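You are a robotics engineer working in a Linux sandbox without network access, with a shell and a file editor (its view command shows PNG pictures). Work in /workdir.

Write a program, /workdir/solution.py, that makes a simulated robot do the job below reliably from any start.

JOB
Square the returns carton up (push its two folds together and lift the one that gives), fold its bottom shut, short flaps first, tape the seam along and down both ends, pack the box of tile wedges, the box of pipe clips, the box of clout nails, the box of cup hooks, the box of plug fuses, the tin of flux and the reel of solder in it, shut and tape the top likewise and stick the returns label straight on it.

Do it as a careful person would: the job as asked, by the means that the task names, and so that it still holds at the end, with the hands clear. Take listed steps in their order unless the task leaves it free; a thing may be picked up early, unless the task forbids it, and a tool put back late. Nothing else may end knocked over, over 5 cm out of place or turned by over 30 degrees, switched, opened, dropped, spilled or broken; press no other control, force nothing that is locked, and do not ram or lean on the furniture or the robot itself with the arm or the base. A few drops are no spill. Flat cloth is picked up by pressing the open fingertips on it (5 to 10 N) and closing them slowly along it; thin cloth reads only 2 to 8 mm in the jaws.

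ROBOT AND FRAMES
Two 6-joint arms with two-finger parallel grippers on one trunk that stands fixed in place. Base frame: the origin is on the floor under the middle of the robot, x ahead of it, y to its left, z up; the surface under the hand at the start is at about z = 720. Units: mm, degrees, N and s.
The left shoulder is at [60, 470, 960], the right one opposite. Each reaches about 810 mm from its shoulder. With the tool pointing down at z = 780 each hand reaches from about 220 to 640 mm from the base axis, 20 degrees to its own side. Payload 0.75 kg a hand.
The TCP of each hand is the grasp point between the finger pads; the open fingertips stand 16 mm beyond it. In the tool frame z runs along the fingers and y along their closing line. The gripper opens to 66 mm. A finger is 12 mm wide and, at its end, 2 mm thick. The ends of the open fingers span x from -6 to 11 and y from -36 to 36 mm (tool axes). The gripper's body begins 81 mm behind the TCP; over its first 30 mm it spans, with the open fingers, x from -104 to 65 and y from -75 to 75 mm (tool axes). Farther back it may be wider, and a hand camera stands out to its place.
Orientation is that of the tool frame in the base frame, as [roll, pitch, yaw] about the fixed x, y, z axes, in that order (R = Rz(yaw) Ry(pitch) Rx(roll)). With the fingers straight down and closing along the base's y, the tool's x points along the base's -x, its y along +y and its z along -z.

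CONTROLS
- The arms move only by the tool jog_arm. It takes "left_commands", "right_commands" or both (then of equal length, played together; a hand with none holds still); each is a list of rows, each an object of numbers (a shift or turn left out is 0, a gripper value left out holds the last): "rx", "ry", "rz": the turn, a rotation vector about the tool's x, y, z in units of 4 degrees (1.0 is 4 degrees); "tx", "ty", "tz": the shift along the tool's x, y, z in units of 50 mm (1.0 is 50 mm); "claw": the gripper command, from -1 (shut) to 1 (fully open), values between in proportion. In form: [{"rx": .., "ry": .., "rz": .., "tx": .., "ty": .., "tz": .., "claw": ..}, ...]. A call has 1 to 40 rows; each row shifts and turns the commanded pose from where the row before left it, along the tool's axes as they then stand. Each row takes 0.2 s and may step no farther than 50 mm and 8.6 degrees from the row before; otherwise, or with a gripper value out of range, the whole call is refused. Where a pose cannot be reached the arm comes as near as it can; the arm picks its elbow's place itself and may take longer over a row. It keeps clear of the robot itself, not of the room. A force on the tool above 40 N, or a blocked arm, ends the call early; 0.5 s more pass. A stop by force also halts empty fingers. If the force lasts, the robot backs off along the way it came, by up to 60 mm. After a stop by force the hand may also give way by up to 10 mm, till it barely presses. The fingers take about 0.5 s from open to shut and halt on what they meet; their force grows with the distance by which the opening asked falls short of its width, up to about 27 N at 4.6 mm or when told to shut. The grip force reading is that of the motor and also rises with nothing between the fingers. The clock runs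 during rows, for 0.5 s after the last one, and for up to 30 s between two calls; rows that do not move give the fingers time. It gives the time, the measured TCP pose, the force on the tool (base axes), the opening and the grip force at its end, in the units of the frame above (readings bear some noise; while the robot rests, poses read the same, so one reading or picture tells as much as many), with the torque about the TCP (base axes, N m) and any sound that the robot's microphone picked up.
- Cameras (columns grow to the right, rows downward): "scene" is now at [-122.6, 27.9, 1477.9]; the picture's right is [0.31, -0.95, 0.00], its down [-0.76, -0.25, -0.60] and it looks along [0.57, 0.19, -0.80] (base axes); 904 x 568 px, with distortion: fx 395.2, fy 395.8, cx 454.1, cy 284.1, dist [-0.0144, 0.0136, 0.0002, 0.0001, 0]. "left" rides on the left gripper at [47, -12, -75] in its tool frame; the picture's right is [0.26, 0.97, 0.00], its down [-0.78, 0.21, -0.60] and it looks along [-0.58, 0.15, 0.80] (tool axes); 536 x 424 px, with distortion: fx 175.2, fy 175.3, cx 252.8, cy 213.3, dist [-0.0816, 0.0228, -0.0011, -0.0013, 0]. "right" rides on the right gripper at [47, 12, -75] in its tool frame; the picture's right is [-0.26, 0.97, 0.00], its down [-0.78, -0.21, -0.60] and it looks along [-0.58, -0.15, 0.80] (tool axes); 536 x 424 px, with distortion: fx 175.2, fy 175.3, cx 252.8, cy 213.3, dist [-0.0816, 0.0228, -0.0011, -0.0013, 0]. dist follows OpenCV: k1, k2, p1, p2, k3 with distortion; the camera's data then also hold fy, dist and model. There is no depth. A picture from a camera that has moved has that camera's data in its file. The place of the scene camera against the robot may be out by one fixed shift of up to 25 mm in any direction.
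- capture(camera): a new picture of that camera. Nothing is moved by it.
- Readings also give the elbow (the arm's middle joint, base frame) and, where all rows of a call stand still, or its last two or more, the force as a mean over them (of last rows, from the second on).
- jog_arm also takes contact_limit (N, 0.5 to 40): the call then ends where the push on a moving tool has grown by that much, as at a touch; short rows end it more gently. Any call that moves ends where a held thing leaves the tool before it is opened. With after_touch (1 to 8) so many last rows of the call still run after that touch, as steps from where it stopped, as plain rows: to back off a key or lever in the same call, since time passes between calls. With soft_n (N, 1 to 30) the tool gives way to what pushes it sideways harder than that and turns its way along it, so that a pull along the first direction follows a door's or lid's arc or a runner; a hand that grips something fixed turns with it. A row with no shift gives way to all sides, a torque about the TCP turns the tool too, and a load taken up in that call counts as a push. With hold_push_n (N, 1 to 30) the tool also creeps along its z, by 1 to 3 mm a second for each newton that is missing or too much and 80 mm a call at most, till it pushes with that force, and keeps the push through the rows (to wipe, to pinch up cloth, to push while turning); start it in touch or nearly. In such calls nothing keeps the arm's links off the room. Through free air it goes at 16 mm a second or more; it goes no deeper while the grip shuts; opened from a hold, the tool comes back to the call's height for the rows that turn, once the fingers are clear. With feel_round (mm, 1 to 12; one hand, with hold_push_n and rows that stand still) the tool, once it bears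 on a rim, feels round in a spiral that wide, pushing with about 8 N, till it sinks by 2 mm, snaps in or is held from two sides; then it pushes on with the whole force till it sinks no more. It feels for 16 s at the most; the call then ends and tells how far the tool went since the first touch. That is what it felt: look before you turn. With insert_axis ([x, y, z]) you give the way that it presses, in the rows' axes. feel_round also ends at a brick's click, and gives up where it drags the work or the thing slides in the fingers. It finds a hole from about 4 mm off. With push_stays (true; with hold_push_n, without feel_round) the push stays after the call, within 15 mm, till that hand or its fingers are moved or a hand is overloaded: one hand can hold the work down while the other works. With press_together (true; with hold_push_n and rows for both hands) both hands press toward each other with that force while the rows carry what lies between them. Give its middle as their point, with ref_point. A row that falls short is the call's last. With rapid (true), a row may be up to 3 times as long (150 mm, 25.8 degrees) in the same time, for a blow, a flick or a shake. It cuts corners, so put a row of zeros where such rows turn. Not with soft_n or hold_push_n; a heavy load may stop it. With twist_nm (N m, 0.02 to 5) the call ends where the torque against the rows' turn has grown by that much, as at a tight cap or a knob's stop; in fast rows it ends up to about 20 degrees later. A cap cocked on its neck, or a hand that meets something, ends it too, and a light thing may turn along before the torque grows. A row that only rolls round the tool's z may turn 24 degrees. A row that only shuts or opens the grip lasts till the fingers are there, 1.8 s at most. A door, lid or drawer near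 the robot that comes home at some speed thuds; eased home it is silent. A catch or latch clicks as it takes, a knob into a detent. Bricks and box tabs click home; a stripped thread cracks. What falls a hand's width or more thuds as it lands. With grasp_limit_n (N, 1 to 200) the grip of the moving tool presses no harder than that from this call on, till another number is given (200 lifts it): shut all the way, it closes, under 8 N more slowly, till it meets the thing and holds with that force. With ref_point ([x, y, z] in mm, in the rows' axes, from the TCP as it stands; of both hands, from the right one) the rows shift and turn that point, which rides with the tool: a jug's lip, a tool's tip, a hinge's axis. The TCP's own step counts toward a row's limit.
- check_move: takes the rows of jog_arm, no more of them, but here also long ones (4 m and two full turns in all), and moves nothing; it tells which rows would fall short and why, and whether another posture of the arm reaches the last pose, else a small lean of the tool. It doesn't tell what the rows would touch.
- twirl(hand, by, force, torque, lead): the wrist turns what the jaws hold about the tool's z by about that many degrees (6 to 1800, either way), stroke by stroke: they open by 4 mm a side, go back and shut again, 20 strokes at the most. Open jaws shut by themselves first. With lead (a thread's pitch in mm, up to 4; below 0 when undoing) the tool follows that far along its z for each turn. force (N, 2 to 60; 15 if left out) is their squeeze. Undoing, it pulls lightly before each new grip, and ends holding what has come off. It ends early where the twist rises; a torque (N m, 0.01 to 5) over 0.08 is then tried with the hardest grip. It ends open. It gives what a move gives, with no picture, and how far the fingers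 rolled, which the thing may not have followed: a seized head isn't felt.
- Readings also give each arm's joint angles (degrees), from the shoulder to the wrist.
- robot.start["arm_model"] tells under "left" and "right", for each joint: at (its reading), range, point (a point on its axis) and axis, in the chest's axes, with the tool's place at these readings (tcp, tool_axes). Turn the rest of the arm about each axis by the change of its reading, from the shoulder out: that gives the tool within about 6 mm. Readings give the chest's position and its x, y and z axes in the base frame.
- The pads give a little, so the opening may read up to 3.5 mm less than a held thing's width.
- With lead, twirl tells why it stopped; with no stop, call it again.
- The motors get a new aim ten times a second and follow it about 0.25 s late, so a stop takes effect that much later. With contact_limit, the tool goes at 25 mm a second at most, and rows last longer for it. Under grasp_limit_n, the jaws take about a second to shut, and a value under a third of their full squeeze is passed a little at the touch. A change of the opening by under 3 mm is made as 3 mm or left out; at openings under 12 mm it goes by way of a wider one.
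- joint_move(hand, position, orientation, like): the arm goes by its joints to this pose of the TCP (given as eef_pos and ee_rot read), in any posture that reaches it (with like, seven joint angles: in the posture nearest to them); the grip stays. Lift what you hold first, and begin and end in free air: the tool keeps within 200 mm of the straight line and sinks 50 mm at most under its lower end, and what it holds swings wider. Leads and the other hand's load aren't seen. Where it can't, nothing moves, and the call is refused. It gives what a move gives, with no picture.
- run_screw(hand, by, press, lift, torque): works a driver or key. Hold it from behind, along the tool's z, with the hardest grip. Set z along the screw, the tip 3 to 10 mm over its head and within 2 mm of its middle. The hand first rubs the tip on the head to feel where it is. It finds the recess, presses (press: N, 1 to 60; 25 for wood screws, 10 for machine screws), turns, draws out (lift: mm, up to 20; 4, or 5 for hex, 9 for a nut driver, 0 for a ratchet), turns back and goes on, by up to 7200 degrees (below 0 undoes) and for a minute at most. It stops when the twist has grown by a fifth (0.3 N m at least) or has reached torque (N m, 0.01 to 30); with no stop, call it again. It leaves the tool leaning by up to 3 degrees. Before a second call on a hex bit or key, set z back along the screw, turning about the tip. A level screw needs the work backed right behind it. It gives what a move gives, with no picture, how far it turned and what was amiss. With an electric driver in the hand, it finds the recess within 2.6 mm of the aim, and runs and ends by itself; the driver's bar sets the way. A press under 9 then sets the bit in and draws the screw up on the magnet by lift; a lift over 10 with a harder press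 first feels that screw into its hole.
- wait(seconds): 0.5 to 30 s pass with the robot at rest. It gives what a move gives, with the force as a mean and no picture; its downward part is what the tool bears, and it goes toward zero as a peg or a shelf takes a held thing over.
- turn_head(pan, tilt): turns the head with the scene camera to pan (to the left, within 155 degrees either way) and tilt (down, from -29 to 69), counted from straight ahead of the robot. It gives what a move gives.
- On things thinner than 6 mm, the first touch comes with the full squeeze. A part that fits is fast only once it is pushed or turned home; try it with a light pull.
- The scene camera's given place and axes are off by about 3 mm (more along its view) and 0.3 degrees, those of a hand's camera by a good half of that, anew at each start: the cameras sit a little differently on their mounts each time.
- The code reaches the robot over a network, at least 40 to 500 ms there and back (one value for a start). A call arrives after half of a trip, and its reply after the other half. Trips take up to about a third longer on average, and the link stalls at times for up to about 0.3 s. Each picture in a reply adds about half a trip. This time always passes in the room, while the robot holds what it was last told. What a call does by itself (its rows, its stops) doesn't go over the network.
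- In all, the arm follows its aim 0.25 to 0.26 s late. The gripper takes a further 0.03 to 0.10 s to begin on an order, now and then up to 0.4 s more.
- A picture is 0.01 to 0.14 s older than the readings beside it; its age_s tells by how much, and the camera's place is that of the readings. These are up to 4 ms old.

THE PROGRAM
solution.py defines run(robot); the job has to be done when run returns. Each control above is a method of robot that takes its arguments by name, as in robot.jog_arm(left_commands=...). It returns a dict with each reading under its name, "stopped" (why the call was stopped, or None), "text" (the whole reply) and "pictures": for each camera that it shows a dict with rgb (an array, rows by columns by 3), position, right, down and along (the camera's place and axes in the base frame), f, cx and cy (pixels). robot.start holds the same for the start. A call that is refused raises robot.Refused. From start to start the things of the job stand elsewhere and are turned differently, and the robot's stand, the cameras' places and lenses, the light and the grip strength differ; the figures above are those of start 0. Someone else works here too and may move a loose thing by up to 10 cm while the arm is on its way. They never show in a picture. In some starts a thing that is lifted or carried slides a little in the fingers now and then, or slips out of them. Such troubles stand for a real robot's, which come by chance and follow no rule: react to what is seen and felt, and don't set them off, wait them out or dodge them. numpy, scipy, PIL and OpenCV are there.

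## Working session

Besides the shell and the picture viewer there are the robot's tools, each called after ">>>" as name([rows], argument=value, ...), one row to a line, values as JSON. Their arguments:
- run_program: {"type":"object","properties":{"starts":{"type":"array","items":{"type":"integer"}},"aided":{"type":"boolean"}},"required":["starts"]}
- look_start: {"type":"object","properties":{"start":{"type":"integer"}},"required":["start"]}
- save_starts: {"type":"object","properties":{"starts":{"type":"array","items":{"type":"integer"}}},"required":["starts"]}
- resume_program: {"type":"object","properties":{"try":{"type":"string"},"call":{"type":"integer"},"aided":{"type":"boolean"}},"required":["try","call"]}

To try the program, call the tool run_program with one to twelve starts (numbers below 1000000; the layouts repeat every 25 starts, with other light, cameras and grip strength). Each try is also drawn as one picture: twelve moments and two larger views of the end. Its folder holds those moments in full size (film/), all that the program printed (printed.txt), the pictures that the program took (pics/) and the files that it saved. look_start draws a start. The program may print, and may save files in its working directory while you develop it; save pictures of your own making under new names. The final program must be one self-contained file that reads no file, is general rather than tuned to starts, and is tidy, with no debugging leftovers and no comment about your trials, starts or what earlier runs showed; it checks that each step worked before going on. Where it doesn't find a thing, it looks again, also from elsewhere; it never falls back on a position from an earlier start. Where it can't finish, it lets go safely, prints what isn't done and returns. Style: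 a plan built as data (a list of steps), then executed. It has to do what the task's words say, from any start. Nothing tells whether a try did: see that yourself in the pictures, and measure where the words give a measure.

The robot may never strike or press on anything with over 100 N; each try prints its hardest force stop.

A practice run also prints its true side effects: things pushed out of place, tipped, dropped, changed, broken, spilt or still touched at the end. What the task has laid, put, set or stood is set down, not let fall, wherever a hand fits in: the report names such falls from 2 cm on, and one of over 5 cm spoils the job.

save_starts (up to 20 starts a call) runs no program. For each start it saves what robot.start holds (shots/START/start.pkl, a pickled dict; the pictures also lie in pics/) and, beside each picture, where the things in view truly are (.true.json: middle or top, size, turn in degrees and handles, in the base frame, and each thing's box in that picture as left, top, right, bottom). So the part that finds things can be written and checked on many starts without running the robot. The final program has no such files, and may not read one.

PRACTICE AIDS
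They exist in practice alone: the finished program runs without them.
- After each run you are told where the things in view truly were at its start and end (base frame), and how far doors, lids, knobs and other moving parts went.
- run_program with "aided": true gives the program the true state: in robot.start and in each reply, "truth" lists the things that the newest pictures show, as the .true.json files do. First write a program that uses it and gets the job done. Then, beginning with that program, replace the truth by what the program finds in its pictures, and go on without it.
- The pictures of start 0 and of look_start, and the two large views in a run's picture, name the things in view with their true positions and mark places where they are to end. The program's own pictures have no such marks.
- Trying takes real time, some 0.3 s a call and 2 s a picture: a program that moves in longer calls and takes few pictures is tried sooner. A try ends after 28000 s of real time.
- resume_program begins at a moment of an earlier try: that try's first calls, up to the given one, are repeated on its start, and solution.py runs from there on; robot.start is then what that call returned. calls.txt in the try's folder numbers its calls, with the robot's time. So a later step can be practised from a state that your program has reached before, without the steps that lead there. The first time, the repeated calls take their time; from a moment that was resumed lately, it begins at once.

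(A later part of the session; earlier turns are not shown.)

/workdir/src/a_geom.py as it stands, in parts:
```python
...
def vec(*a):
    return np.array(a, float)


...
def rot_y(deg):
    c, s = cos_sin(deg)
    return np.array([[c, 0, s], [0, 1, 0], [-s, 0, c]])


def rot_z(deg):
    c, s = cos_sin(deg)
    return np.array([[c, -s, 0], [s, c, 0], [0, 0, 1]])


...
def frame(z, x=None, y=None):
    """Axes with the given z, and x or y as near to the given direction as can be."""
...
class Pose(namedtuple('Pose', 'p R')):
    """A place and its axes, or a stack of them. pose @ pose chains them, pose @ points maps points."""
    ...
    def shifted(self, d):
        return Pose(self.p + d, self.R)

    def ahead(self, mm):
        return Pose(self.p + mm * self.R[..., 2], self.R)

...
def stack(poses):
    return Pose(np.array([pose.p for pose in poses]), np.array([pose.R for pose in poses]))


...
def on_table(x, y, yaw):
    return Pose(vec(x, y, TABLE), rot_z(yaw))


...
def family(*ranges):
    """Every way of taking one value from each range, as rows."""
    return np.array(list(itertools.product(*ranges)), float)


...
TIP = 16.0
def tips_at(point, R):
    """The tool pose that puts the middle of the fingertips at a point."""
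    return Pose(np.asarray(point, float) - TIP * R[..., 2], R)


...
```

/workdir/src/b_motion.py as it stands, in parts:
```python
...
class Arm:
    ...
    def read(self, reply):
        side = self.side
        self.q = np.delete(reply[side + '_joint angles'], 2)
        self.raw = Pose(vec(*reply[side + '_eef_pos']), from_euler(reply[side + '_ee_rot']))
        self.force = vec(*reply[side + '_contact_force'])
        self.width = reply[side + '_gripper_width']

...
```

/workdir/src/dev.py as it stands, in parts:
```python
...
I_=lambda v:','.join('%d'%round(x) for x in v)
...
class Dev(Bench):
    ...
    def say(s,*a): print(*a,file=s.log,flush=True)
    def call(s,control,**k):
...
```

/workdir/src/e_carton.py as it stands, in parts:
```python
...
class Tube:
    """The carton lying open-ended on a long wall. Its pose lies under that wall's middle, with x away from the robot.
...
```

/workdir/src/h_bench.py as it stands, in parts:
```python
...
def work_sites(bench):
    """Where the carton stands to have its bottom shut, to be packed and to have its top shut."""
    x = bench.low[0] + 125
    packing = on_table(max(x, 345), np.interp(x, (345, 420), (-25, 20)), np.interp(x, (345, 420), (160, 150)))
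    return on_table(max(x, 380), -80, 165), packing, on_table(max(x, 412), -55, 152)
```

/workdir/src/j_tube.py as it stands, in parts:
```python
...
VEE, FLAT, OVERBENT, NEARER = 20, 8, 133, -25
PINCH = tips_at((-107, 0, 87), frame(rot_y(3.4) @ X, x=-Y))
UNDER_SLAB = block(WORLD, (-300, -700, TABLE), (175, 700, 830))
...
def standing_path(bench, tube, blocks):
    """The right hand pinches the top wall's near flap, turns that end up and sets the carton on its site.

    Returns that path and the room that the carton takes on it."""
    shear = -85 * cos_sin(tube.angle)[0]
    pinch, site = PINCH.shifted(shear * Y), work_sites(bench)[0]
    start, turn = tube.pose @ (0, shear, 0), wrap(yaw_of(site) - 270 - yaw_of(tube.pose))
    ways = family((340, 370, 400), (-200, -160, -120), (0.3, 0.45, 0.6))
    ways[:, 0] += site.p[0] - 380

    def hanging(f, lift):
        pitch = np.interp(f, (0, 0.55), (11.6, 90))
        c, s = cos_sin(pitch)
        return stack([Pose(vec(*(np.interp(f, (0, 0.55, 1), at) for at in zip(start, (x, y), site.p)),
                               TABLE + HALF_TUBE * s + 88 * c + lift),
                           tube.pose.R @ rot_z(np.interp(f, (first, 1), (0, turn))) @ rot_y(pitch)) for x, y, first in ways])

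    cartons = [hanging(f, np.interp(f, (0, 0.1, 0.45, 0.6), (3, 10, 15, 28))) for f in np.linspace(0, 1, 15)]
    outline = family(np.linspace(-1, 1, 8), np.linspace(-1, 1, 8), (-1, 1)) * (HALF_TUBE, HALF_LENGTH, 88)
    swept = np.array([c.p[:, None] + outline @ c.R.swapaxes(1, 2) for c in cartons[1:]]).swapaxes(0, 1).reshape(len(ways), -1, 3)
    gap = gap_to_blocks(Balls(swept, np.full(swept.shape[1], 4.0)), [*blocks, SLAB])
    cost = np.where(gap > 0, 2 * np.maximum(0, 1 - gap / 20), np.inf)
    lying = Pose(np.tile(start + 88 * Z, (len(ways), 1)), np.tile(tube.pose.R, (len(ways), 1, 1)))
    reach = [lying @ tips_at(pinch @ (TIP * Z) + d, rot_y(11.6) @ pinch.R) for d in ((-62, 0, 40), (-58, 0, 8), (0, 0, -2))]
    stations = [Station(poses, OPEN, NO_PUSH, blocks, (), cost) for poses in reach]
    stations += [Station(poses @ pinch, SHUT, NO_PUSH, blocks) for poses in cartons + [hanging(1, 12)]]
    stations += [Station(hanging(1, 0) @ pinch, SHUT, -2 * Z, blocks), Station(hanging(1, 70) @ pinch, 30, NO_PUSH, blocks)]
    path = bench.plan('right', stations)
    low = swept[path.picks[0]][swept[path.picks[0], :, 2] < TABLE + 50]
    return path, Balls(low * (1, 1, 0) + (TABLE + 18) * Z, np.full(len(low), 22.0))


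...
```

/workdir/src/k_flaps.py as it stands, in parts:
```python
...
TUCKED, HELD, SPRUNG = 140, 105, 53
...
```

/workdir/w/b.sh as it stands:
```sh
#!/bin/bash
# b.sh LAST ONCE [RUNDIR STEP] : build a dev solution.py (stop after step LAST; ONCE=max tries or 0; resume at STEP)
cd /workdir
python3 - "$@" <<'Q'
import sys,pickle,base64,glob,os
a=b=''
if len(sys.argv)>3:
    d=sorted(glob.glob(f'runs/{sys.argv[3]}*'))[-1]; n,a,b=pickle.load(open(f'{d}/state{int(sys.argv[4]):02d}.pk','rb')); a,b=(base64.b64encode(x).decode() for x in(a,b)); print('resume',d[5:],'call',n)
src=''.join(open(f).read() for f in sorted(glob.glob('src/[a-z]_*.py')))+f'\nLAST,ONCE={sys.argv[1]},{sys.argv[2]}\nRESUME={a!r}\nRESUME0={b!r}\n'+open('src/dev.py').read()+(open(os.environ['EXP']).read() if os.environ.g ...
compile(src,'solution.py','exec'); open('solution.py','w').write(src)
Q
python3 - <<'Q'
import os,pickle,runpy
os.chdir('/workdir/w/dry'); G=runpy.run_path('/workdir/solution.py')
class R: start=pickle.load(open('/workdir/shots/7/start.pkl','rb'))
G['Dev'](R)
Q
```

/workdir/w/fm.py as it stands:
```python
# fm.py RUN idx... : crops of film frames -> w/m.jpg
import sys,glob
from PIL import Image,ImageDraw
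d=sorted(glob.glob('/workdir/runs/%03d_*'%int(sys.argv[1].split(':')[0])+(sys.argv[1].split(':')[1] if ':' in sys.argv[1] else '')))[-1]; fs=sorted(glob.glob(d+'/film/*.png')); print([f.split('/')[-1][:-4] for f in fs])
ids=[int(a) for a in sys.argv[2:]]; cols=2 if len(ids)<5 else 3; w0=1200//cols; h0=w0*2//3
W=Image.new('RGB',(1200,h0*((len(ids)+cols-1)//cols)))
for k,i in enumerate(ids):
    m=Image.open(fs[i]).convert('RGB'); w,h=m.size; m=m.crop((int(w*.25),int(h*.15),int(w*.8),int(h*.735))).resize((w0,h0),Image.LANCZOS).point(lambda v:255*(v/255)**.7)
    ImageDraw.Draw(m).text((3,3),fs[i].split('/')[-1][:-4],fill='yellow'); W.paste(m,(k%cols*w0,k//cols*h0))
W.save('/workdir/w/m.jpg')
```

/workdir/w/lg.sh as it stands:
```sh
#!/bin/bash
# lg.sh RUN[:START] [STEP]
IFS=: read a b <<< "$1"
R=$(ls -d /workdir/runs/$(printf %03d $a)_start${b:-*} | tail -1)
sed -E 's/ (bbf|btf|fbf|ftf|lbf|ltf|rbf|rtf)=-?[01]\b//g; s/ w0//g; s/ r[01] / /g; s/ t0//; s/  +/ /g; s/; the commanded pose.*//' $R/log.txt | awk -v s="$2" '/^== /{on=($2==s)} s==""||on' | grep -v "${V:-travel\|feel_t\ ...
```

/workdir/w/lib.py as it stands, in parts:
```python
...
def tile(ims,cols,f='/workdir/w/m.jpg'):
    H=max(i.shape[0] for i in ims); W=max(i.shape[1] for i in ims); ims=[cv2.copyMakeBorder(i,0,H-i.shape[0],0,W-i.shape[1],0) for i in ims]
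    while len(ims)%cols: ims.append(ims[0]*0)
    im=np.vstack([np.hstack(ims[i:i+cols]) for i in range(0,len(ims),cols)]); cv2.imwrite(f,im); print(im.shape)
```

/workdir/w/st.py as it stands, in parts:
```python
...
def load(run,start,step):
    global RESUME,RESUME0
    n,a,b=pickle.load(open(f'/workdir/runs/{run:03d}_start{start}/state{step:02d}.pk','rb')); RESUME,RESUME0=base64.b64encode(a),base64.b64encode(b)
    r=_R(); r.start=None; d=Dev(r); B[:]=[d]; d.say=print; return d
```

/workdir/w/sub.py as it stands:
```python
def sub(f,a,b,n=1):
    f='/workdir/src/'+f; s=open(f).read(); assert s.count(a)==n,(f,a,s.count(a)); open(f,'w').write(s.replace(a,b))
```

```bash
cd /workdir; cat w/st.py; w/lg.sh 85:110 4; echo; w/lg.sh 85:116 4;  w/lg.sh 85:116 5; cat src/k_flaps.py
```

```text
# load(run,start,step) -> Dev bench at that state (offline)
exec(open('/workdir/w/lib.py').read())
import base64
LAST=ONCE=0; RESUME=RESUME0=b''
os.chdir('/workdir/w/dry'); exec(open('/workdir/src/dev.py').read())
def load(run,start,step):
    global RESUME,RESUME0
    n,a,b=pickle.load(open(f'/workdir/runs/{run:03d}_start{start}/state{step:02d}.pk','rb')); RESUME,RESUME0=base64.b64encode(a),base64.b64encode(b)
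    r=_R(); r.start=None; d=Dev(r); B[:]=[d]; d.say=print; return d
== 4 stand it bottom up n=117 t=337 cpu=88
 [118s] C 339,-15,722 y-85 lw=93 rw=93
 carton 337,-9,5 -> 338,-16,5 92 q0.90
 find box of pipe clips 1 385,303,-28 q-0.20 err 130,19,19
!! stand it bottom up: the right hand cannot reach [154. -25. 939.]
 [119s] C 339,-15,722 y-85 lw=93 rw=93
 carton 338,-16,5 -> 338,-17,5 93 q0.90
 find box of pipe clips 1 260,281,132 q0.70 err 5,-3,-1
!! stand it bottom up: the right hand cannot reach [154. -25. 939.]
 [120s] C 339,-15,722 y-85 lw=93 rw=93
 carton 338,-17,5 -> 338,-16,5 92 q0.90
!! stand it bottom up: the right hand cannot reach [154. -26. 939.]
!! FAILED at 4

== 4 stand it bottom up n=96 t=317 cpu=83
 [97s] C 485,-17,722 y-102 rw=93
 carton 489,-18,-12 -> 490,-18,-12 93 q0.93
99 stand R 371,16,896 e -1,1,-1 F 1,2,1 w66
102 stand R 401,-167,1005 e 0,-1,-3 F -3,-2,-4 w2
103 stand R 401,-167,978 e 0,0,-2 F 0,-1,4 w2
105 stand R 401,-165,1043 e -1,1,-7 F 0,0,-2 w29
 [107s] C 450,4,856 y164 t90 bw=92
 carton 420,-80,165 -> 429,-81,164 q0.82
== 5 fold the bottom shut n=107 t=349 cpu=85
 [108s] C 450,4,856 y164 t90 bw=92
 carton 429,-81,164 -> 429,-81,164 q0.81
112 fold_short_flaps L 343,-61,894 e -7,3,-15 r2 F 0,-2,2 R 510,-109,922 e 9,-7,12 r2 F 4,2,19
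113 fold_short_flaps L 344,-62,900 e -5,2,-9 F -3,7,1 R 510,-109,922 e 9,-7,12 r2 F 5,3,12
114 fold_short_flaps L 340,-61,881 e 2,6,-5 F 4,1,7 R 519,-102,907 e 7,3,20 r3 F -12,-7,16
!! fold the bottom shut: a flap does not go down
 [121s] C 380,54,856 y152 t90 bw=91 lbf=9
 carton 429,-81,164 -> 345,-23,153 q0.80
124 fold_short_flaps L 287,10,922 e 9,-1,12 r2 F 6,-5,22 R 432,-66,922 e 16,-7,13 r3 F 8,3,22
125 fold_short_flaps L 283,9,921 e 5,-2,12 r2 F 1,4,14 R 430,-67,924 e 14,-8,14 r3 F 7,4,16
126 fold_short_flaps L 276,12,919 e 8,-5,32 r5 F 7,-5,21 R 443,-79,896 e 18,-15,9 r3 F 3,2,4
!! fold the bottom shut: a flap does not go down
 [133s] C 345,106,856 y171 t90 bw=89
 carton 345,-23,153 -> 320,23,171 q0.77
136 fold_short_flaps L 259,40,908 e 13,6,-2 r2 F 7,-2,7 R 417,14,932 e 17,-2,23 r4 F 0,-3,18
137 fold_short_flaps L 257,42,906 e 12,7,-4 r2 F 3,6,4 R 417,11,930 e 17,-6,21 r3 F 8,5,15
138 fold_short_flaps L 244,38,889 e 11,2,2 r3 F 10,-5,10 R 424,20,919 e 14,-1,33 r5 F 3,5,19
!! fold the bottom shut: a flap does not go down
!! FAILED at 5


# ---------------------------------------------------------------- folding flaps

# A crease springs back by two fifths, so a short flap is tucked far in to stay out of the long flaps' way.
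TUCKED, HELD, SPRUNG = 140, 105, 53


def flap_stations(carton, flap, way, blocks, along=0, later=()):
    """Shut fingers on a flap, for each fold, reach from the crease, gap and force of a way. They end clear of later blocks.

    Fingers that push an upright flap overhang it and bear on its edge. That presses the light carton down."""
    hinge = carton.hinge(flap)
    leans, tilts, rolls = family(range(-20, 61, 10), range(-60, 61, 10), range(0, 360, 90)).T
    R = hinge.R @ np.array([rot_x(tilt) @ rot_y(lean) @ DOWN @ rot_z(roll) for lean, tilt, roll in zip(leans, tilts, rolls)])
    stations, centring = [], 50 * np.sin(np.radians(tilts))[:, None] * hinge.R[:, 1]
    for fold, reach, gap, force in way:
        axes, board = carton.flap(flap, fold), [carton.flap_block(flap, fold)]
        avoid = [*carton.blocks(but=[flap]), *blocks, *(board if gap > 20 else ()), *(later if fold == way[-1][0] else ())]
        aside = way[-1][0] == 0 or flap in LONG and fold == 90
        barred = leans > (10 * (fold > 20) if flap == RIGHT else -10) if force and fold < 40 else (leans < 30) & aside
        stations.append(Station(tips_at(axes @ (4 + gap, along, reach) + centring, R), SHUT, -force * axes.R[:, 0], avoid, board,
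                                np.where(barred, np.inf, np.abs(tilts) / 100 + np.minimum(rolls, 1) * (way[-1][0] == TUCKED))))
    return stations


def folding(flap, last):
    """The way of fingers that fold a flap. Where the flap comes to lie on something, they end pressing the carton down."""
    reaches, forces = {90: ((55, 55), (3, 8, 9, 18)), HELD: ((45, 30), (2, 7, 8, 15)), TUCKED: ((45, 45), (2, 7, 7, 5.5))}[last]
    folds = [*range(0, 90, 15), *np.linspace(90, last, 4 if flap in SHORT else 1)]
    way = [(fold, np.interp(fold, (45, 95), reaches), 12 * (fold == 0), np.interp(fold, (0, 15, 80, last), forces)) for fold in folds]
    return [(0, reaches[0], gap, 0) for gap in (55, 35)] + way


def check_folded(bench, side, flap, fold):
    """Feels whether a hand has got its flap as far as it should."""
    out, _, up = bench.carton.hinge(flap).local(bench.arms[side].pose @ (TIP * Z))
    if not -16 < math.degrees(math.atan2(4 - out, up)) % 360 - fold < (12 if flap in LONG else 25):
        raise Trouble('a flap does not go down')


def check_unmoved(bench, view):
    """Fingers that went their way have folded the flaps, unless the carton has gone with them."""
    before = bench.carton.pose
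    bench.follow_carton(view)
    if norm(bench.carton.pose.p - before.p) > 30:
        raise Trouble('the carton has slid away from the fingers')


def fold_short_flaps(bench, last, along=0, later=()):
    """Tucks the near flap in and folds the far one, and holds them till their creases have set. Returns the hands' paths.

    Hands that sink between the long flaps sway a little, to slip off an edge that they may have met."""
    carton = bench.carton
    paths = with_room(bench, lambda blocks: bench.plan_both(
        flap_stations(carton, NEAR, folding(NEAR, TUCKED), blocks),
        flap_stations(carton, FAR, folding(FAR, last), blocks, along, later), turn=15))
    bench.reach_for(*paths)
    bench.tread(paths, 1, -2, 6)
    bench.follow(6, **{path.side: [moved(path.side, path.knots[-3:-2], sway * carton.pose.R[:, 1])[0] for sway in (11, -11, 0)]
                       for path in paths[:1 + (last == TUCKED)]})
    bench.tread(paths, -2, None, 6)
    check_folded(bench, 'left', NEAR, TUCKED)
    check_folded(bench, 'right', FAR, last)
    bench.call('wait', seconds=26)
    return paths


def sweep(carton, flap):
    return [carton.flap_block(flap, fold) for fold in range(15, 91, 15)]


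def fold_long_flaps(bench, way_out):
    """The left hand folds its flap and holds the carton by it. The right one then takes a way out and folds the other."""
    carton, paths = bench.carton, []
    for side, flap, later in (('left', LEFT, sweep(carton, RIGHT)), ('right', RIGHT, ())):
        if side == 'right':
            bench.follow(10, right=way_out)
        carton.folds.update(dict.fromkeys(SHORT, 90))
        paths.append(bench.plan(side, flap_stations(carton, flap, folding(flap, 90), bench.things(), 0, later), turn=15))
        bench.reach_for(paths[-1])
        bench.tread(paths[-1:], 1, None, 6)
        check_folded(bench, side, flap, 90)
        if side == 'left':
            carton.folds[LEFT] = 90
            bench.follow_carton(bench.capture('scene'))
        carton.folds[flap] = SPRUNG
    bench.call('wait', seconds=25)
    for path in paths[::-1]:
        bench.retreat(path)
        bench.rest(path.side)
    check_unmoved(bench, bench.look())


def fold_bottom(bench):
    """The empty carton needs a finger behind it while the first long flap is pushed."""
    carton = bench.carton
    bench.review()
    if carton.folds[NEAR] == 0:
        bench.retreat(*fold_short_flaps(bench, TUCKED))
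        carton.folds.update(dict.fromkeys(SHORT, 90))
        check_unmoved(bench, bench.look())
    backing = bench.plan('right', flap_stations(carton, RIGHT, [(0, 30, gap, 0) for gap in (45, 22, -1)], bench.things()))
    bench.reach_for(backing)
    bench.tread([backing], 1, None, 6)
    fold_long_flaps(bench, backing.knots[::-1])


def fold_top(bench):
    """Over the wares only the near short flap can be tucked in; the far one is held down till a long flap covers it."""
    carton, way_out = bench.carton, []
    keep_site(bench)
    if carton.folds[LEFT] == 0:
        near, far = fold_short_flaps(bench, HELD, -35, sweep(carton, LEFT))
        bench.retreat(near)
        way_out = slack(far.knots[-1:])
        for shift in ((0, 0, 35), (-5, 10, 25), (-5, 10, 30), (0, 10, 30)):
            way_out += moved('right', way_out[-1:], carton.pose.R @ shift)
    fold_long_flaps(bench, way_out)


def check_flaps(bench):
    if min(bench.sight_carton(bench.look(), shaped=True).shape) < 20:
        raise Trouble('a long flap has not kept its fold')


# ---------------------------------------------------------------- moving the carton between both hands

def squeezing_paths(bench, blocks, height, start, way, force):
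    """Open fingertips press on both long walls and take the axes between them from a start along a way."""
    hull = bench.carton.hull()
    moments = [(start, 35, 0), (start, 10, 0), *((axes, 0, force) for axes in (start, *way)), (way[-1], 10, 0), (way[-1], 35, 0)]
    slopes, rolls = family(range(-50, 51, 10), (0, 180)).T

    def stations(s):
        R = np.array([rot_x(s * slope) @ frame(-s * Y, y=X) @ rot_z(roll) for slope, roll in zip(slopes, rolls)])
        return [Station(axes @ tips_at((0, s * (HALF_WIDTH + 2 + gap), 0), R), OPEN, -s * push * axes.R[:, 1], blocks + [TOP],
                        [Block(axes.ahead(hull.half[2] - height), hull.half)], np.abs(slopes) / 60)
                for axes, gap, push in moments]

    return bench.plan_both(stations(-1), stations(1), turn=26 if len(way) > 4 else None)


def turn_over(bench):
    carton, site, height = bench.carton, work_sites(bench)[1], 105

    def paths_for(blocks):
        start, end = carton.pose.shifted(height * Z), site.shifted((carton.top - height) * Z)
        plans = []
        for sense in (1, -1):
            way = [start.shifted(up * Z) for up in (40, 80)]
            way += [carton.pose.toward(site, angle / 180) @ Pose(215 * Z, rot_y(sense * angle)) for angle in range(0, 181, 15)]
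            way += [end @ Pose(up * Z, rot_y(180)) for up in (90, 50, 15, -2)]
            with suppress(OutOfReach):
                plans.append(squeezing_paths(bench, blocks, height, start, way, 12))
        if not plans:
            raise OutOfReach('the hands cannot turn the carton over')
        return min(plans, key=lambda paths: sum(path.cost for path in paths))

    bench.review()
    make_room(bench, ground(Carton(site, UPRIGHT).body(), 15))
    paths = with_room(bench, paths_for)
    bench.reach_for(*paths)
    bench.tread(paths, 1, None, 10, 4)
    bench.carton = Carton(site, UPRIGHT)
    bench.reserved = joined(ground(bench.carton.body(), 35), *(ground(box, 45) for box in bench.gun.blocks()))


def slide(bench, site):
    start, end = bench.carton.pose.shifted(75 * Z), site.shifted(75 * Z)
    paths = squeezing_paths(bench, bench.things(), 75, start, [start.toward(end, 0.5), end], 14)
    bench.reach_for(*paths)
    bench.tread(paths, 1, None, 8, 4)
    bench.carton.pose = site


def off_site(bench, number, leeway):
    site, pose = work_sites(bench)[number], bench.carton.pose
    return norm(site.p - pose.p) > leeway or site.angle_to(pose) > leeway / 3


def keep_site(bench, number=2):
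    """Slides the upright carton to one of its sites, unless it stands there."""
    bench.review()
    if off_site(bench, number, 25):
        slide(bench, work_sites(bench)[number])
        bench.review()


def check_site(bench, number):
    bench.review()
    if off_site(bench, number, 45):
        raise Trouble('the carton does not stand where it should')
```

```bash
cd /workdir; ls runs/085_start116/film | tr '\n' ' '; python3 w/fm.py 85:start116 6 7 8 9 10 11; cp w/m.jpg w/m1.jpg; python3 w/z.py 85:116 2 500 600 420,-80,880 107 121; for s in 100 104 105 114 124; do w/lg.sh 85:$s 5 | sed -n 2,6p; done
```

```text
00_0s.png 01_30s.png 02_63s.png 03_99s.png 04_127s.png 05_209s.png 06_255s.png 07_259s.png 08_317s.png 09_351s.png 10_450s.png 11_516s.png ['00_0s', '01_30s', '02_63s', '03_99s', '04_127s', '05_209s', '06_255s', '07_259s', '08_317s', '09_351s', '10_450s', '11_516s']
(500, 1000, 3)
 [153s] C 419,7,856 y165 t90 btf=-2 bw=93
 carton 391,-78,164 -> 392,-78,165 q0.73
157 fold_short_flaps L 312,-57,904 e -2,0,-6 F 0,-2,6 R 469,-103,911 e 4,-5,2 F 0,-1,8
158 fold_short_flaps L 311,-56,905 e -3,1,-5 F -2,8,3 R 468,-102,909 e 4,-4,-1 F 4,5,5
159 fold_short_flaps L 301,-56,885 e -4,-1,-2 F 0,2,3 R 479,-101,886 e 3,0,-1 F -5,0,3
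 [168s] C 419,4,856 y165 t90 bw=94
 carton 388,-82,165 -> 388,-82,165 q0.74
172 fold_short_flaps L 304,-61,903 e -7,0,-7 F 1,-3,5 R 463,-106,909 e 2,-3,-1 F 1,1,8
173 fold_short_flaps L 304,-61,904 e -7,0,-6 F -3,8,3 R 461,-105,906 e 1,-3,-4 F 4,5,4
174 fold_short_flaps L 295,-59,884 e -6,-1,-4 F 0,6,1 R 472,-108,881 e 0,-3,-6 F -7,-2,2
 [117s] C 411,3,856 y165 t90 bw=92
 carton 387,-81,164 -> 386,-81,164 q0.77
121 fold_short_flaps L 306,-57,903 e -3,2,-6 F 1,-2,4 R 462,-105,910 e 3,-4,0 F 0,3,8
122 fold_short_flaps L 305,-57,904 e -4,2,-6 F -3,8,2 R 461,-106,908 e 3,-5,-1 F 5,6,4
123 fold_short_flaps L 295,-58,885 e -5,-1,-2 F 0,7,1 R 471,-109,883 e 1,-5,-4 F -7,-3,2
 [112s] C 412,2,856 y165 t90 bw=94
 carton 390,-83,165 -> 389,-83,165 q0.78
116 fold_short_flaps L 304,-62,901 e -7,0,-9 F 2,-4,6 R 464,-106,911 e 3,-4,1 F 0,1,8
117 fold_short_flaps L 306,-60,904 e -5,2,-5 F -3,8,3 R 464,-105,908 e 3,-3,-2 F 5,4,4
118 fold_short_flaps L 296,-60,883 e -5,0,-4 F 0,8,1 R 475,-108,886 e 2,-3,-1 F -5,0,2
 [148s] C 418,2,856 y165 t90 bw=92
 carton 389,-83,165 -> 390,-84,164 q0.75
152 fold_short_flaps L 307,-60,902 e -2,2,-7 F 1,-3,6 R 461,-106,906 e 1,-3,-3 F 0,2,7
153 fold_short_flaps L 308,-59,903 e -2,3,-6 F -1,8,2 R 460,-106,906 e 0,-3,-3 F 3,5,3
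154 fold_short_flaps L 296,-59,883 e -4,-1,-4 F 0,6,1 R 473,-112,884 e 2,-6,-3 F -6,-2,5
```

View /workdir/w/m1.jpg

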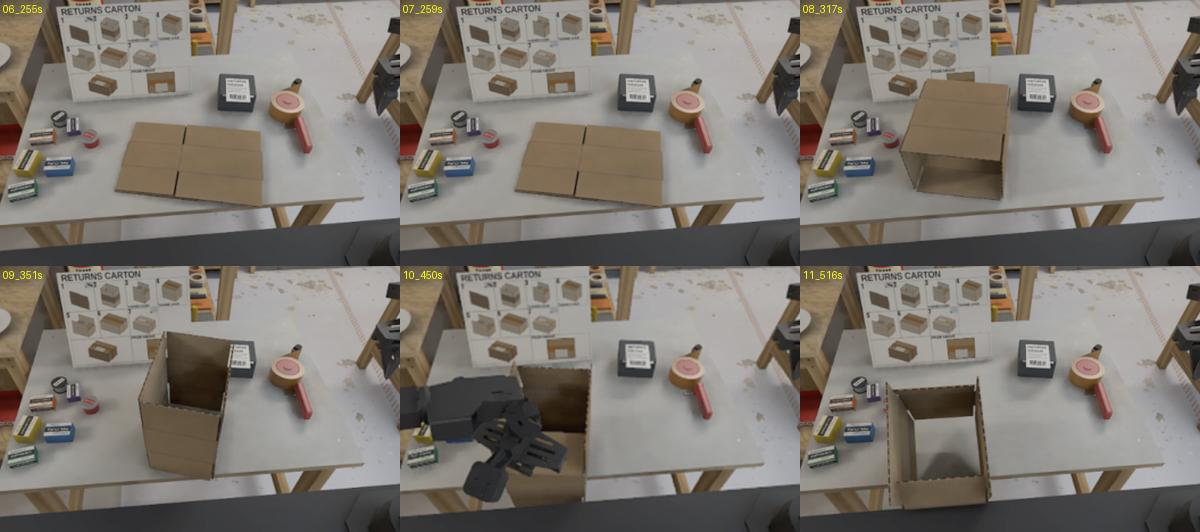

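View /workdir/w/m.jpg

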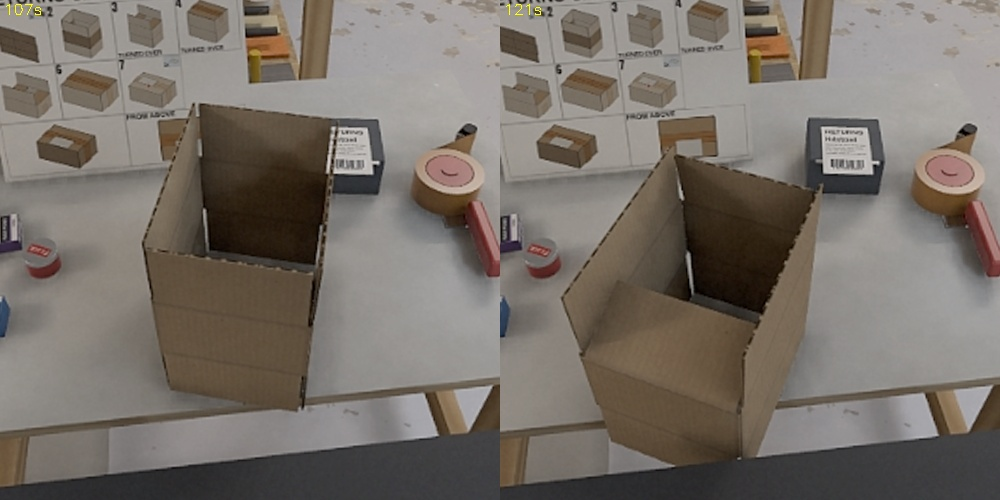

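```bash
cd /workdir; cat > x/a.py <<'E'
def ang(b):
    r=b.call('capture',camera='scene')
_tread=Dev.tread
def tread(s,paths,first,end,step,turn=6):
    if len(paths)==2 and first==1 and sys._getframe(1).f_code.co_name=='fold_short_flaps':
        F=family(range(-20, 61, 10), range(-60, 61, 10), range(0, 360, 90))
        for p in paths: s.say('  picks',p.side,*[I_(F[i]) for i in p.picks],'cost %.2f room %.0f'%(p.cost,p.room)); s.say('   q',I_(p.knots[3].q),' ',I_(p.knots[-1].q))
        for k in range(1,len(paths[0].knots)-2): _tread(s,paths,k,k+1,step,turn); ang(s)
    else: _tread(s,paths,first,end,step,turn)
Dev.tread=tread
E
EXP=x/a.py w/b.sh 5 1 085_start116 5
```

```text
resume 085_start116 call 107
```

>>> resume_program(try="085_start116", call=107, aided=true)

```text
start 116: the program ran to its end; ended at 415 s after 30 calls; force stops 0; side effects: none; picture: runs/092_start116/film.png
truly, at the start (base frame, mm): box of tile wedges middle [465.0, 189.0, 738.0], turned 95.0 degrees; returns carton inside top [440.0, -3.0, 808.0], turned -103.0 degrees; box of pipe clips middle [465.0, 290.0, 737.0], turned 89.0 degrees; box of clout nails middle [584.0, 360.0, 736.0], turned -86.0 degrees; box of cup hooks middle [390.0, 379.0, 734.0], turned -78.0 degrees; box of plug fuses middle [669.0, 128.0, 731.0], turned 16.0 degrees; tin of flux middle [565.0, 212.0, 737.0], turned 63.0 degrees; reel of solder middle [665.0, 318.0, 734.0], turned 141.0 degrees; returns label middle [688.0, -267.0, 795.0], turned -99.0 degrees; returns carton back bottom flap middle [355.0, -158.0, 732.0], turned to 0.0 degrees (shut 90.0, open 0.0); returns carton front bottom flap middle [392.0, 8.0, 722.0], turned to 0.0 degrees (shut 90.0, open 0.0);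 returns carton left bottom flap middle [403.0, 41.0, 729.0], turned to 0.0 degrees (shut 90.0, open 0.0); returns carton back wall middle [447.0, -179.0, 732.0], turned to 178.0 degrees (shut 90.0, open 0.0); returns carton left wall middle [491.0, 21.0, 729.0], turned to 2.0 degrees (shut 90.0, open 0.0); returns carton back top flap middle [538.0, -199.0, 732.0], turned to 0.0 degrees (shut 90.0, open 0.0); returns carton front top flap middle [575.0, -33.0, 722.0], turned to 0.0 degrees (shut 90.0, open 0.0)
truly, at the end (base frame, mm): returns carton middle [375.0, 57.0, 856.0], turned 152.0 degrees; box of tile wedges middle [484.0, 384.0, 738.0], turned 168.0 degrees; returns carton inside top [334.0, -20.0, 901.0], turned 152.0 degrees; box of pipe clips middle [465.0, 290.0, 737.0], turned 89.0 degrees; box of clout nails middle [584.0, 360.0, 736.0], turned -86.0 degrees; box of cup hooks middle [390.0, 379.0, 734.0], turned -78.0 degrees; box of plug fuses middle [629.0, 271.0, 731.0], turned 8.0 degrees; tin of flux middle [565.0, 212.0, 737.0], turned 63.0 degrees; reel of solder middle [665.0, 319.0, 734.0], turned 140.0 degrees; returns label middle [688.0, -267.0, 795.0], turned -99.0 degrees; returns carton back bottom flap middle [291.0, -96.0, 950.0], turned to -1.2 degrees (shut 90.0, open 0.0); returns carton back wall middle [292.0, -95.0, 856.0], turned to 90.6 degrees (shut 90.0, open 0.0); returns carton front bottom flap middle [376.0, 58.0, 950.0], turned to -1.5 degrees (shut 90.0, open 0.0); returns carton left bottom flap middle [434.0, -74.0, 946.0], turned to 10.2 degrees (shut 90.0, open 0.0); red tape gun middle [605.0, -434.0, 749.0], turned -5.0 degrees
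truly, parts that move: returns carton back bottom flap turns from 90 (shut) to 0 (open) degrees: 0 at the start, -4.9 to 0 on the way, -1.2 at the end; returns carton front bottom flap turns from 90 (shut) to 0 (open) degrees: 0 at the start, -1.5 to 0.3 on the way, -1.5 at the end; returns carton left bottom flap turns from 90 (shut) to 0 (open) degrees: 0 at the start, 0 to 28.2 on the way, 10.2 at the end; returns carton back wall turns from 90 (shut) to 0 (open) degrees: 178 at the start, 45 to 178 on the way, 90.6 at the end; returns carton left wall turns from 90 (shut) to 0 (open) degrees: 2 at the start, 2 to 135 on the way, 87.5 at the end; returns carton back top flap turns from 90 (shut) to 0 (open) degrees: 0 at the start, 0 to 1 on the way, 1 at the end; returns carton front top flap turns from 90 (shut) to 0 (open) degrees: 0 at the start, 0 to 0 on the way, 0 at the end; returns carton left top flap turns from 90 (shut) to 0 (open) degrees: 0 at the start, 0 to 0 on the way, -0 at the end
fold the bottom shut: a flap does not go down
FAILED at 5
```

```bash
cd /workdir; w/lg.sh 92 5
```

```text
== 5 fold the bottom shut n=107 t=349 cpu=1
 [108s] C 450,4,856 y164 t90 bw=92
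 carton 429,-81,164 -> 428,-81,164 q0.81
 picks left 0,10,270 0,10,270 -10,20,270 -10,30,270 -10,30,270 0,20,270 10,10,270 10,10,270 10,10,270 10,10,270 10,10,270 0,20,270 cost 2.34 room 4
 q 56,45,45,27,80,-56 59,48,50,13,69,-52
 picks right -10,30,0 0,30,0 -10,20,0 -10,10,0 -10,10,0 -10,10,0 -10,10,0 -10,0,0 -10,0,0 -10,0,0 -10,0,0 -10,0,0 cost 1.11 room 6
 q 37,46,38,0,84,53 41,49,46,-6,82,57
112 fold_short_flaps L 273,-41,965 e 1,0,1 F -3,6,-1 R 586,-107,962 e -1,2,0 F -9,-4,-1
 [113s] C 450,4,856 y164 t90 lw=88 rw=88
114 fold_short_flaps L 296,-54,967 e 0,0,4 F -6,8,0 R 562,-108,960 e 1,-1,-3 F 12,5,1
 [115s] C 454,1,856 y164 t90 lbf=11 lw=85 rbf=12 rw=85
116 fold_short_flaps L 324,-61,957 e 8,5,-4 F -6,3,1 R 535,-103,962 e -2,3,-1 F -2,-7,-1
 [117s] C 449,6,856 y163 t90 lbf=20 lw=86 rbf=37 rw=86
118 fold_short_flaps L 329,-67,956 e 1,2,-1 F -10,8,1 R 530,-107,956 e 4,-4,-3 F 14,3,4
 [119s] C 442,6,856 y164 t90 lbf=22 lw=88 rbf=46 rw=88
120 fold_short_flaps L 338,-63,952 e 3,3,-1 F 0,-5,3 R 522,-107,952 e 6,-7,-2 F 12,3,5
 [121s] C 432,13,856 y164 t90 lbf=26 lw=91 rbf=61 rw=91
122 fold_short_flaps L 342,-60,940 e 0,2,-4 F 2,-8,4 R 515,-105,940 e 6,-7,-4 F 11,4,5
 [123s] C 422,18,856 y163 t90 lbf=28 lw=92 rbf=76 rw=92
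124 fold_short_flaps L 346,-60,923 e -1,3,-11 r2 F -5,7,3 R 509,-110,928 e 7,-8,-6 r2 F -1,-6,2
 [125s] C 417,20,856 y162 t90 bw=92 lbf=25 lw=88 rbf=90 rw=88
126 fold_short_flaps L 346,-61,912 e -4,3,-11 r2 F 0,0,4 R 508,-111,922 e 8,-10,-1 r2 F 8,3,9
 [127s] C 411,21,856 y163 t90 bw=91 lbf=26 lw=89 rbf=99 rw=89
128 fold_short_flaps L 346,-60,898 e -4,4,-11 r2 F 1,0,4 R 508,-109,922 e 8,-7,12 r2 F 3,2,17
 [129s] C 412,23,856 y163 t90 bw=91 lbf=27 lw=89 rbf=107 rw=89
130 fold_short_flaps L 348,-61,900 e -2,2,-9 F -2,7,1 R 507,-108,921 e 7,-6,12 r2 F 5,4,14
131 fold_short_flaps L 339,-62,880 e 0,5,-6 F 4,0,3 R 517,-100,906 e 5,5,20 r2 F -5,-2,18
!! fold the bottom shut: a flap does not go down
!! FAILED at 5
```

```bash
cd /workdir; python3 - <<'E'
exec(open('/workdir/w/sub.py').read())
sub('k_flaps.py',"HELD: ((45, 30), (2, 7, 8, 15)), TUCKED: ((45, 45), (2, 7, 7, 5.5))}","HELD: ((60, 30), (2, 6, 8, 15)), TUCKED: ((64, 45), (2, 6, 6, 5.5))}")
sub('k_flaps.py',"np.interp(fold, (45, 95), reaches)","np.interp(fold, (55, 100), reaches)")
sub('j_tube.py',"""    pinch, site = PINCH.shifted(shear * Y), work_sites(bench)[0]
""","""    site = work_sites(bench)[0]
""")
sub('j_tube.py',"""    ways = family((340, 370, 400), (-200, -160, -120), (0.3, 0.45, 0.6))
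    ways[:, 0] += site.p[0] - 380
""","""    ways = family((340, 370, 400), (-200, -160, -120), (0.3, 0.45, 0.6), (0, 18))
    ways[:, 0] += site.p[0] - 380
    pinch = tips_at(np.tile(PINCH + shear * Y, (len(ways), 1)),
                    np.array([rot_z(skew) @ frame(rot_y(3.4) @ X, x=-Y) for skew in ways[:, 3]]))
""")
sub('j_tube.py',"PINCH = tips_at((-107, 0, 87), frame(rot_y(3.4) @ X, x=-Y))","PINCH = vec(-107, 0, 87)")
sub('j_tube.py',"for x, y, first in ways])","for x, y, first, _ in ways])")
sub('j_tube.py',"cost = np.where(gap > 0, 2 * np.maximum(0, 1 - gap / 20), np.inf)","cost = np.where(gap > 0, 2 * np.maximum(0, 1 - gap / 20) + ways[:, 3] / 20, np.inf)")
sub('j_tube.py',"tips_at(pinch @ (TIP * Z) + d, rot_y(11.6) @ pinch.R)","tips_at(pinch.ahead(TIP).p + d, rot_y(11.6) @ pinch.R)")
E
sed -n '/^class Pose/,/^def /p' src/a_geom.py; cat > w/t30.py <<'E'
exec(open('/workdir/w/st.py').read())
b=load(85,110,4)
for x in (320,338,400,480):
  for y in (-120,-16,60):
    o=[]
    for yaw in (-12,0,5,12):
        try: p,_=standing_path(b,Tube(on_table(x,y,yaw),92),b.guards); o.append(f'{p.cost:.2f}/{p.picks[0]%2}/{p.room:.0f}')
        except OutOfReach as e: o.append('--')
    print(x,y,*o)
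E
python3 w/t30.py
```

```text
class Pose(namedtuple('Pose', 'p R')):
    """A place and its axes, or a stack of them. pose @ pose chains them, pose @ points maps points."""

    def __matmul__(self, other):
        if isinstance(other, Pose):
            return Pose(self.p + (self.R @ other.p[..., None])[..., 0], self.R @ other.R)
        return self.p + (self.R @ np.asarray(other, float)[..., None])[..., 0]

    def inverse(self):
        return Pose(-self.R.T @ self.p, self.R.T)

    def local(self, points):
        return (np.asarray(points, float) - self.p) @ self.R

    def shifted(self, d):
        return Pose(self.p + d, self.R)

    def ahead(self, mm):
        return Pose(self.p + mm * self.R[..., 2], self.R)

    def toward(self, other, f):
        return Pose(self.p + f * (other.p - self.p), self.R @ from_rotvec(f * to_rotvec(self.R.T @ other.R)))

    def angle_to(self, other):
        return norm(to_rotvec(self.R.T @ other.R))


def stack(poses):
320 -120 -- -- -- --
320 -16 -- -- -- --
320 60 -- -- -- --
338 -120 -- 1.03/0/17 -- --
338 -16 -- 1.00/0/17 -- --
338 60 -- 1.00/0/17 -- --
400 -120 0.76/0/17 0.83/0/17 0.88/0/17 0.94/0/17
400 -16 0.76/0/17 0.79/0/17 0.82/0/17 0.85/0/17
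400 60 0.95/1/16 0.79/0/17 0.81/0/17 0.83/0/17
480 -120 0.75/0/33 0.85/0/32 0.90/0/31 0.96/0/32
480 -16 0.75/0/33 0.80/0/32 0.84/0/31 0.87/0/32
480 60 0.95/1/33 0.80/0/32 0.82/0/31 0.85/0/32
```

```bash
cd /workdir; python3 - <<'E'
exec(open('/workdir/w/sub.py').read())
sub('j_tube.py',"stack([Pose(vec(*(np.interp(f, (0, 0.55, 1), at) for at in zip(start, (x, y), site.p)),","stack([Pose(vec(*(np.interp(f, (0, 0.1, 0.55, 1), at) for at in zip(start, drawn, (x, y), site.p)),")
sub('j_tube.py',"    ways = family((340, 370, 400), (-200","    drawn = max(start[0], 375), start[1]\n    ways = family((340, 370, 400), (-200")
E
python3 w/t30.py; sed -i 's/(0.3, 0.45, 0.6), (0, 18))/(0.3, 0.45, 0.6), (0, 0))/' src/j_tube.py; python3 w/t30.py
```

```text
320 -120 -- 0.83/0/17 0.99/0/17 --
320 -16 -- 0.80/0/17 0.94/0/17 --
320 60 -- 0.81/0/17 0.94/0/17 --
338 -120 0.99/0/17 0.83/0/17 0.92/0/17 1.16/0/17
338 -16 1.00/0/17 0.80/0/17 0.87/0/17 1.08/0/17
338 60 1.18/1/15 0.80/0/17 0.86/0/17 1.06/0/17
400 -120 0.75/0/17 0.83/0/17 0.88/0/17 0.94/0/17
400 -16 0.76/0/17 0.79/0/17 0.82/0/17 0.85/0/17
400 60 0.95/1/16 0.79/0/17 0.81/0/17 0.83/0/17
480 -120 0.76/0/33 0.85/0/32 0.90/0/31 0.97/0/32
480 -16 0.75/0/33 0.80/0/32 0.84/0/31 0.88/0/32
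480 60 0.96/1/33 0.81/0/32 0.83/0/31 0.86/0/32
320 -120 -- 0.83/0/17 0.99/0/17 --
320 -16 -- 0.80/0/17 0.94/0/17 --
320 60 -- 0.81/0/17 0.94/0/17 --
338 -120 0.99/0/17 0.83/0/17 0.92/0/17 1.16/0/17
338 -16 1.00/0/17 0.80/0/17 0.87/0/17 1.08/0/17
338 60 -- 0.80/0/17 0.86/0/17 1.06/0/17
400 -120 0.75/0/17 0.83/0/17 0.88/0/17 0.94/0/17
400 -16 0.76/0/17 0.79/0/17 0.82/0/17 0.85/0/17
400 60 -- 0.79/0/17 0.81/0/17 0.83/0/17
480 -120 0.76/0/33 0.85/0/32 0.90/0/31 0.97/0/32
480 -16 0.75/0/33 0.80/0/32 0.84/0/31 0.88/0/32
480 60 -- 0.81/0/32 0.83/0/31 0.86/0/32
```

```bash
cd /workdir; sed -i 's/(0.3, 0.45, 0.6), (0, 0))/(0.3, 0.45, 0.6), (0, 18))/' src/j_tube.py; EXP=x/a.py w/b.sh 5 1 085_start116 5
```

```text
resume 085_start116 call 107
```

>>> resume_program(try="085_start116", call=107, aided=true)

```text
start 116: the program ran to its end; ended at 423 s after 30 calls; force stops 0; side effects: none; picture: runs/093_start116/film.png
truly, at the start (base frame, mm): box of tile wedges middle [465.0, 189.0, 738.0], turned 95.0 degrees; returns carton inside top [440.0, -3.0, 808.0], turned -103.0 degrees; box of pipe clips middle [465.0, 290.0, 737.0], turned 89.0 degrees; box of clout nails middle [584.0, 360.0, 736.0], turned -86.0 degrees; box of cup hooks middle [390.0, 379.0, 734.0], turned -78.0 degrees; box of plug fuses middle [669.0, 128.0, 731.0], turned 16.0 degrees; tin of flux middle [565.0, 212.0, 737.0], turned 63.0 degrees; reel of solder middle [665.0, 318.0, 734.0], turned 141.0 degrees; returns label middle [688.0, -267.0, 795.0], turned -99.0 degrees; returns carton back bottom flap middle [355.0, -158.0, 732.0], turned to 0.0 degrees (shut 90.0, open 0.0); returns carton front bottom flap middle [392.0, 8.0, 722.0], turned to 0.0 degrees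 (shut 90.0, open 0.0); returns carton left bottom flap middle [403.0, 41.0, 729.0], turned to 0.0 degrees (shut 90.0, open 0.0); returns carton back wall middle [447.0, -179.0, 732.0], turned to 178.0 degrees (shut 90.0, open 0.0); returns carton left wall middle [491.0, 21.0, 729.0], turned to 2.0 degrees (shut 90.0, open 0.0); returns carton back top flap middle [538.0, -199.0, 732.0], turned to 0.0 degrees (shut 90.0, open 0.0); returns carton front top flap middle [575.0, -33.0, 722.0], turned to 0.0 degrees (shut 90.0, open 0.0)
truly, at the end (base frame, mm): returns carton middle [419.0, 9.0, 856.0], turned 161.0 degrees; box of tile wedges middle [484.0, 384.0, 738.0], turned 168.0 degrees; returns carton inside top [391.0, -73.0, 901.0], turned 161.0 degrees; box of pipe clips middle [465.0, 290.0, 737.0], turned 89.0 degrees; box of clout nails middle [584.0, 360.0, 736.0], turned -86.0 degrees; box of cup hooks middle [390.0, 379.0, 734.0], turned -78.0 degrees; box of plug fuses middle [629.0, 271.0, 731.0], turned 8.0 degrees; tin of flux middle [565.0, 212.0, 737.0], turned 63.0 degrees; reel of solder middle [665.0, 319.0, 734.0], turned 140.0 degrees; returns label middle [688.0, -267.0, 795.0], turned -99.0 degrees; returns carton back bottom flap middle [356.0, -154.0, 950.0], turned to -1.4 degrees (shut 90.0, open 0.0); returns carton back wall middle [356.0, -153.0, 856.0], turned to 92.3 degrees (shut 90.0, open 0.0); returns carton left bottom flap middle [470.0, -100.0, 929.0], turned to 54.0 degrees (shut 90.0, open 0.0); returns carton back top flap middle [357.0, -152.0, 763.0], turned to 1.3 degrees (shut 90.0, open 0.0); red tape gun middle [605.0, -434.0, 749.0], turned -5.0 degrees
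truly, parts that move: returns carton back bottom flap turns from 90 (shut) to 0 (open) degrees: 0 at the start, -2.9 to 0 on the way, -1.4 at the end; returns carton front bottom flap turns from 90 (shut) to 0 (open) degrees: 0 at the start, -1.5 to 0.6 on the way, 0.5 at the end; returns carton left bottom flap turns from 90 (shut) to 0 (open) degrees: 0 at the start, 0 to 93.3 on the way, 54 at the end; returns carton back wall turns from 90 (shut) to 0 (open) degrees: 178 at the start, 87.2 to 178 on the way, 92.3 at the end; returns carton left wall turns from 90 (shut) to 0 (open) degrees: 2 at the start, 2 to 92.8 on the way, 87.6 at the end; returns carton back top flap turns from 90 (shut) to 0 (open) degrees: 0 at the start, 0 to 1.3 on the way, 1.3 at the end; returns carton front top flap turns from 90 (shut) to 0 (open) degrees: 0 at the start, 0 to 0 on the way, 0 at the end; returns carton right bottom flap turns from 90 (shut) to 0 (open) degrees: -0 at the start, -0 to 139.7 on the way, 87.5 at the end
fold the bottom shut: a flap does not go down
FAILED at 5
```

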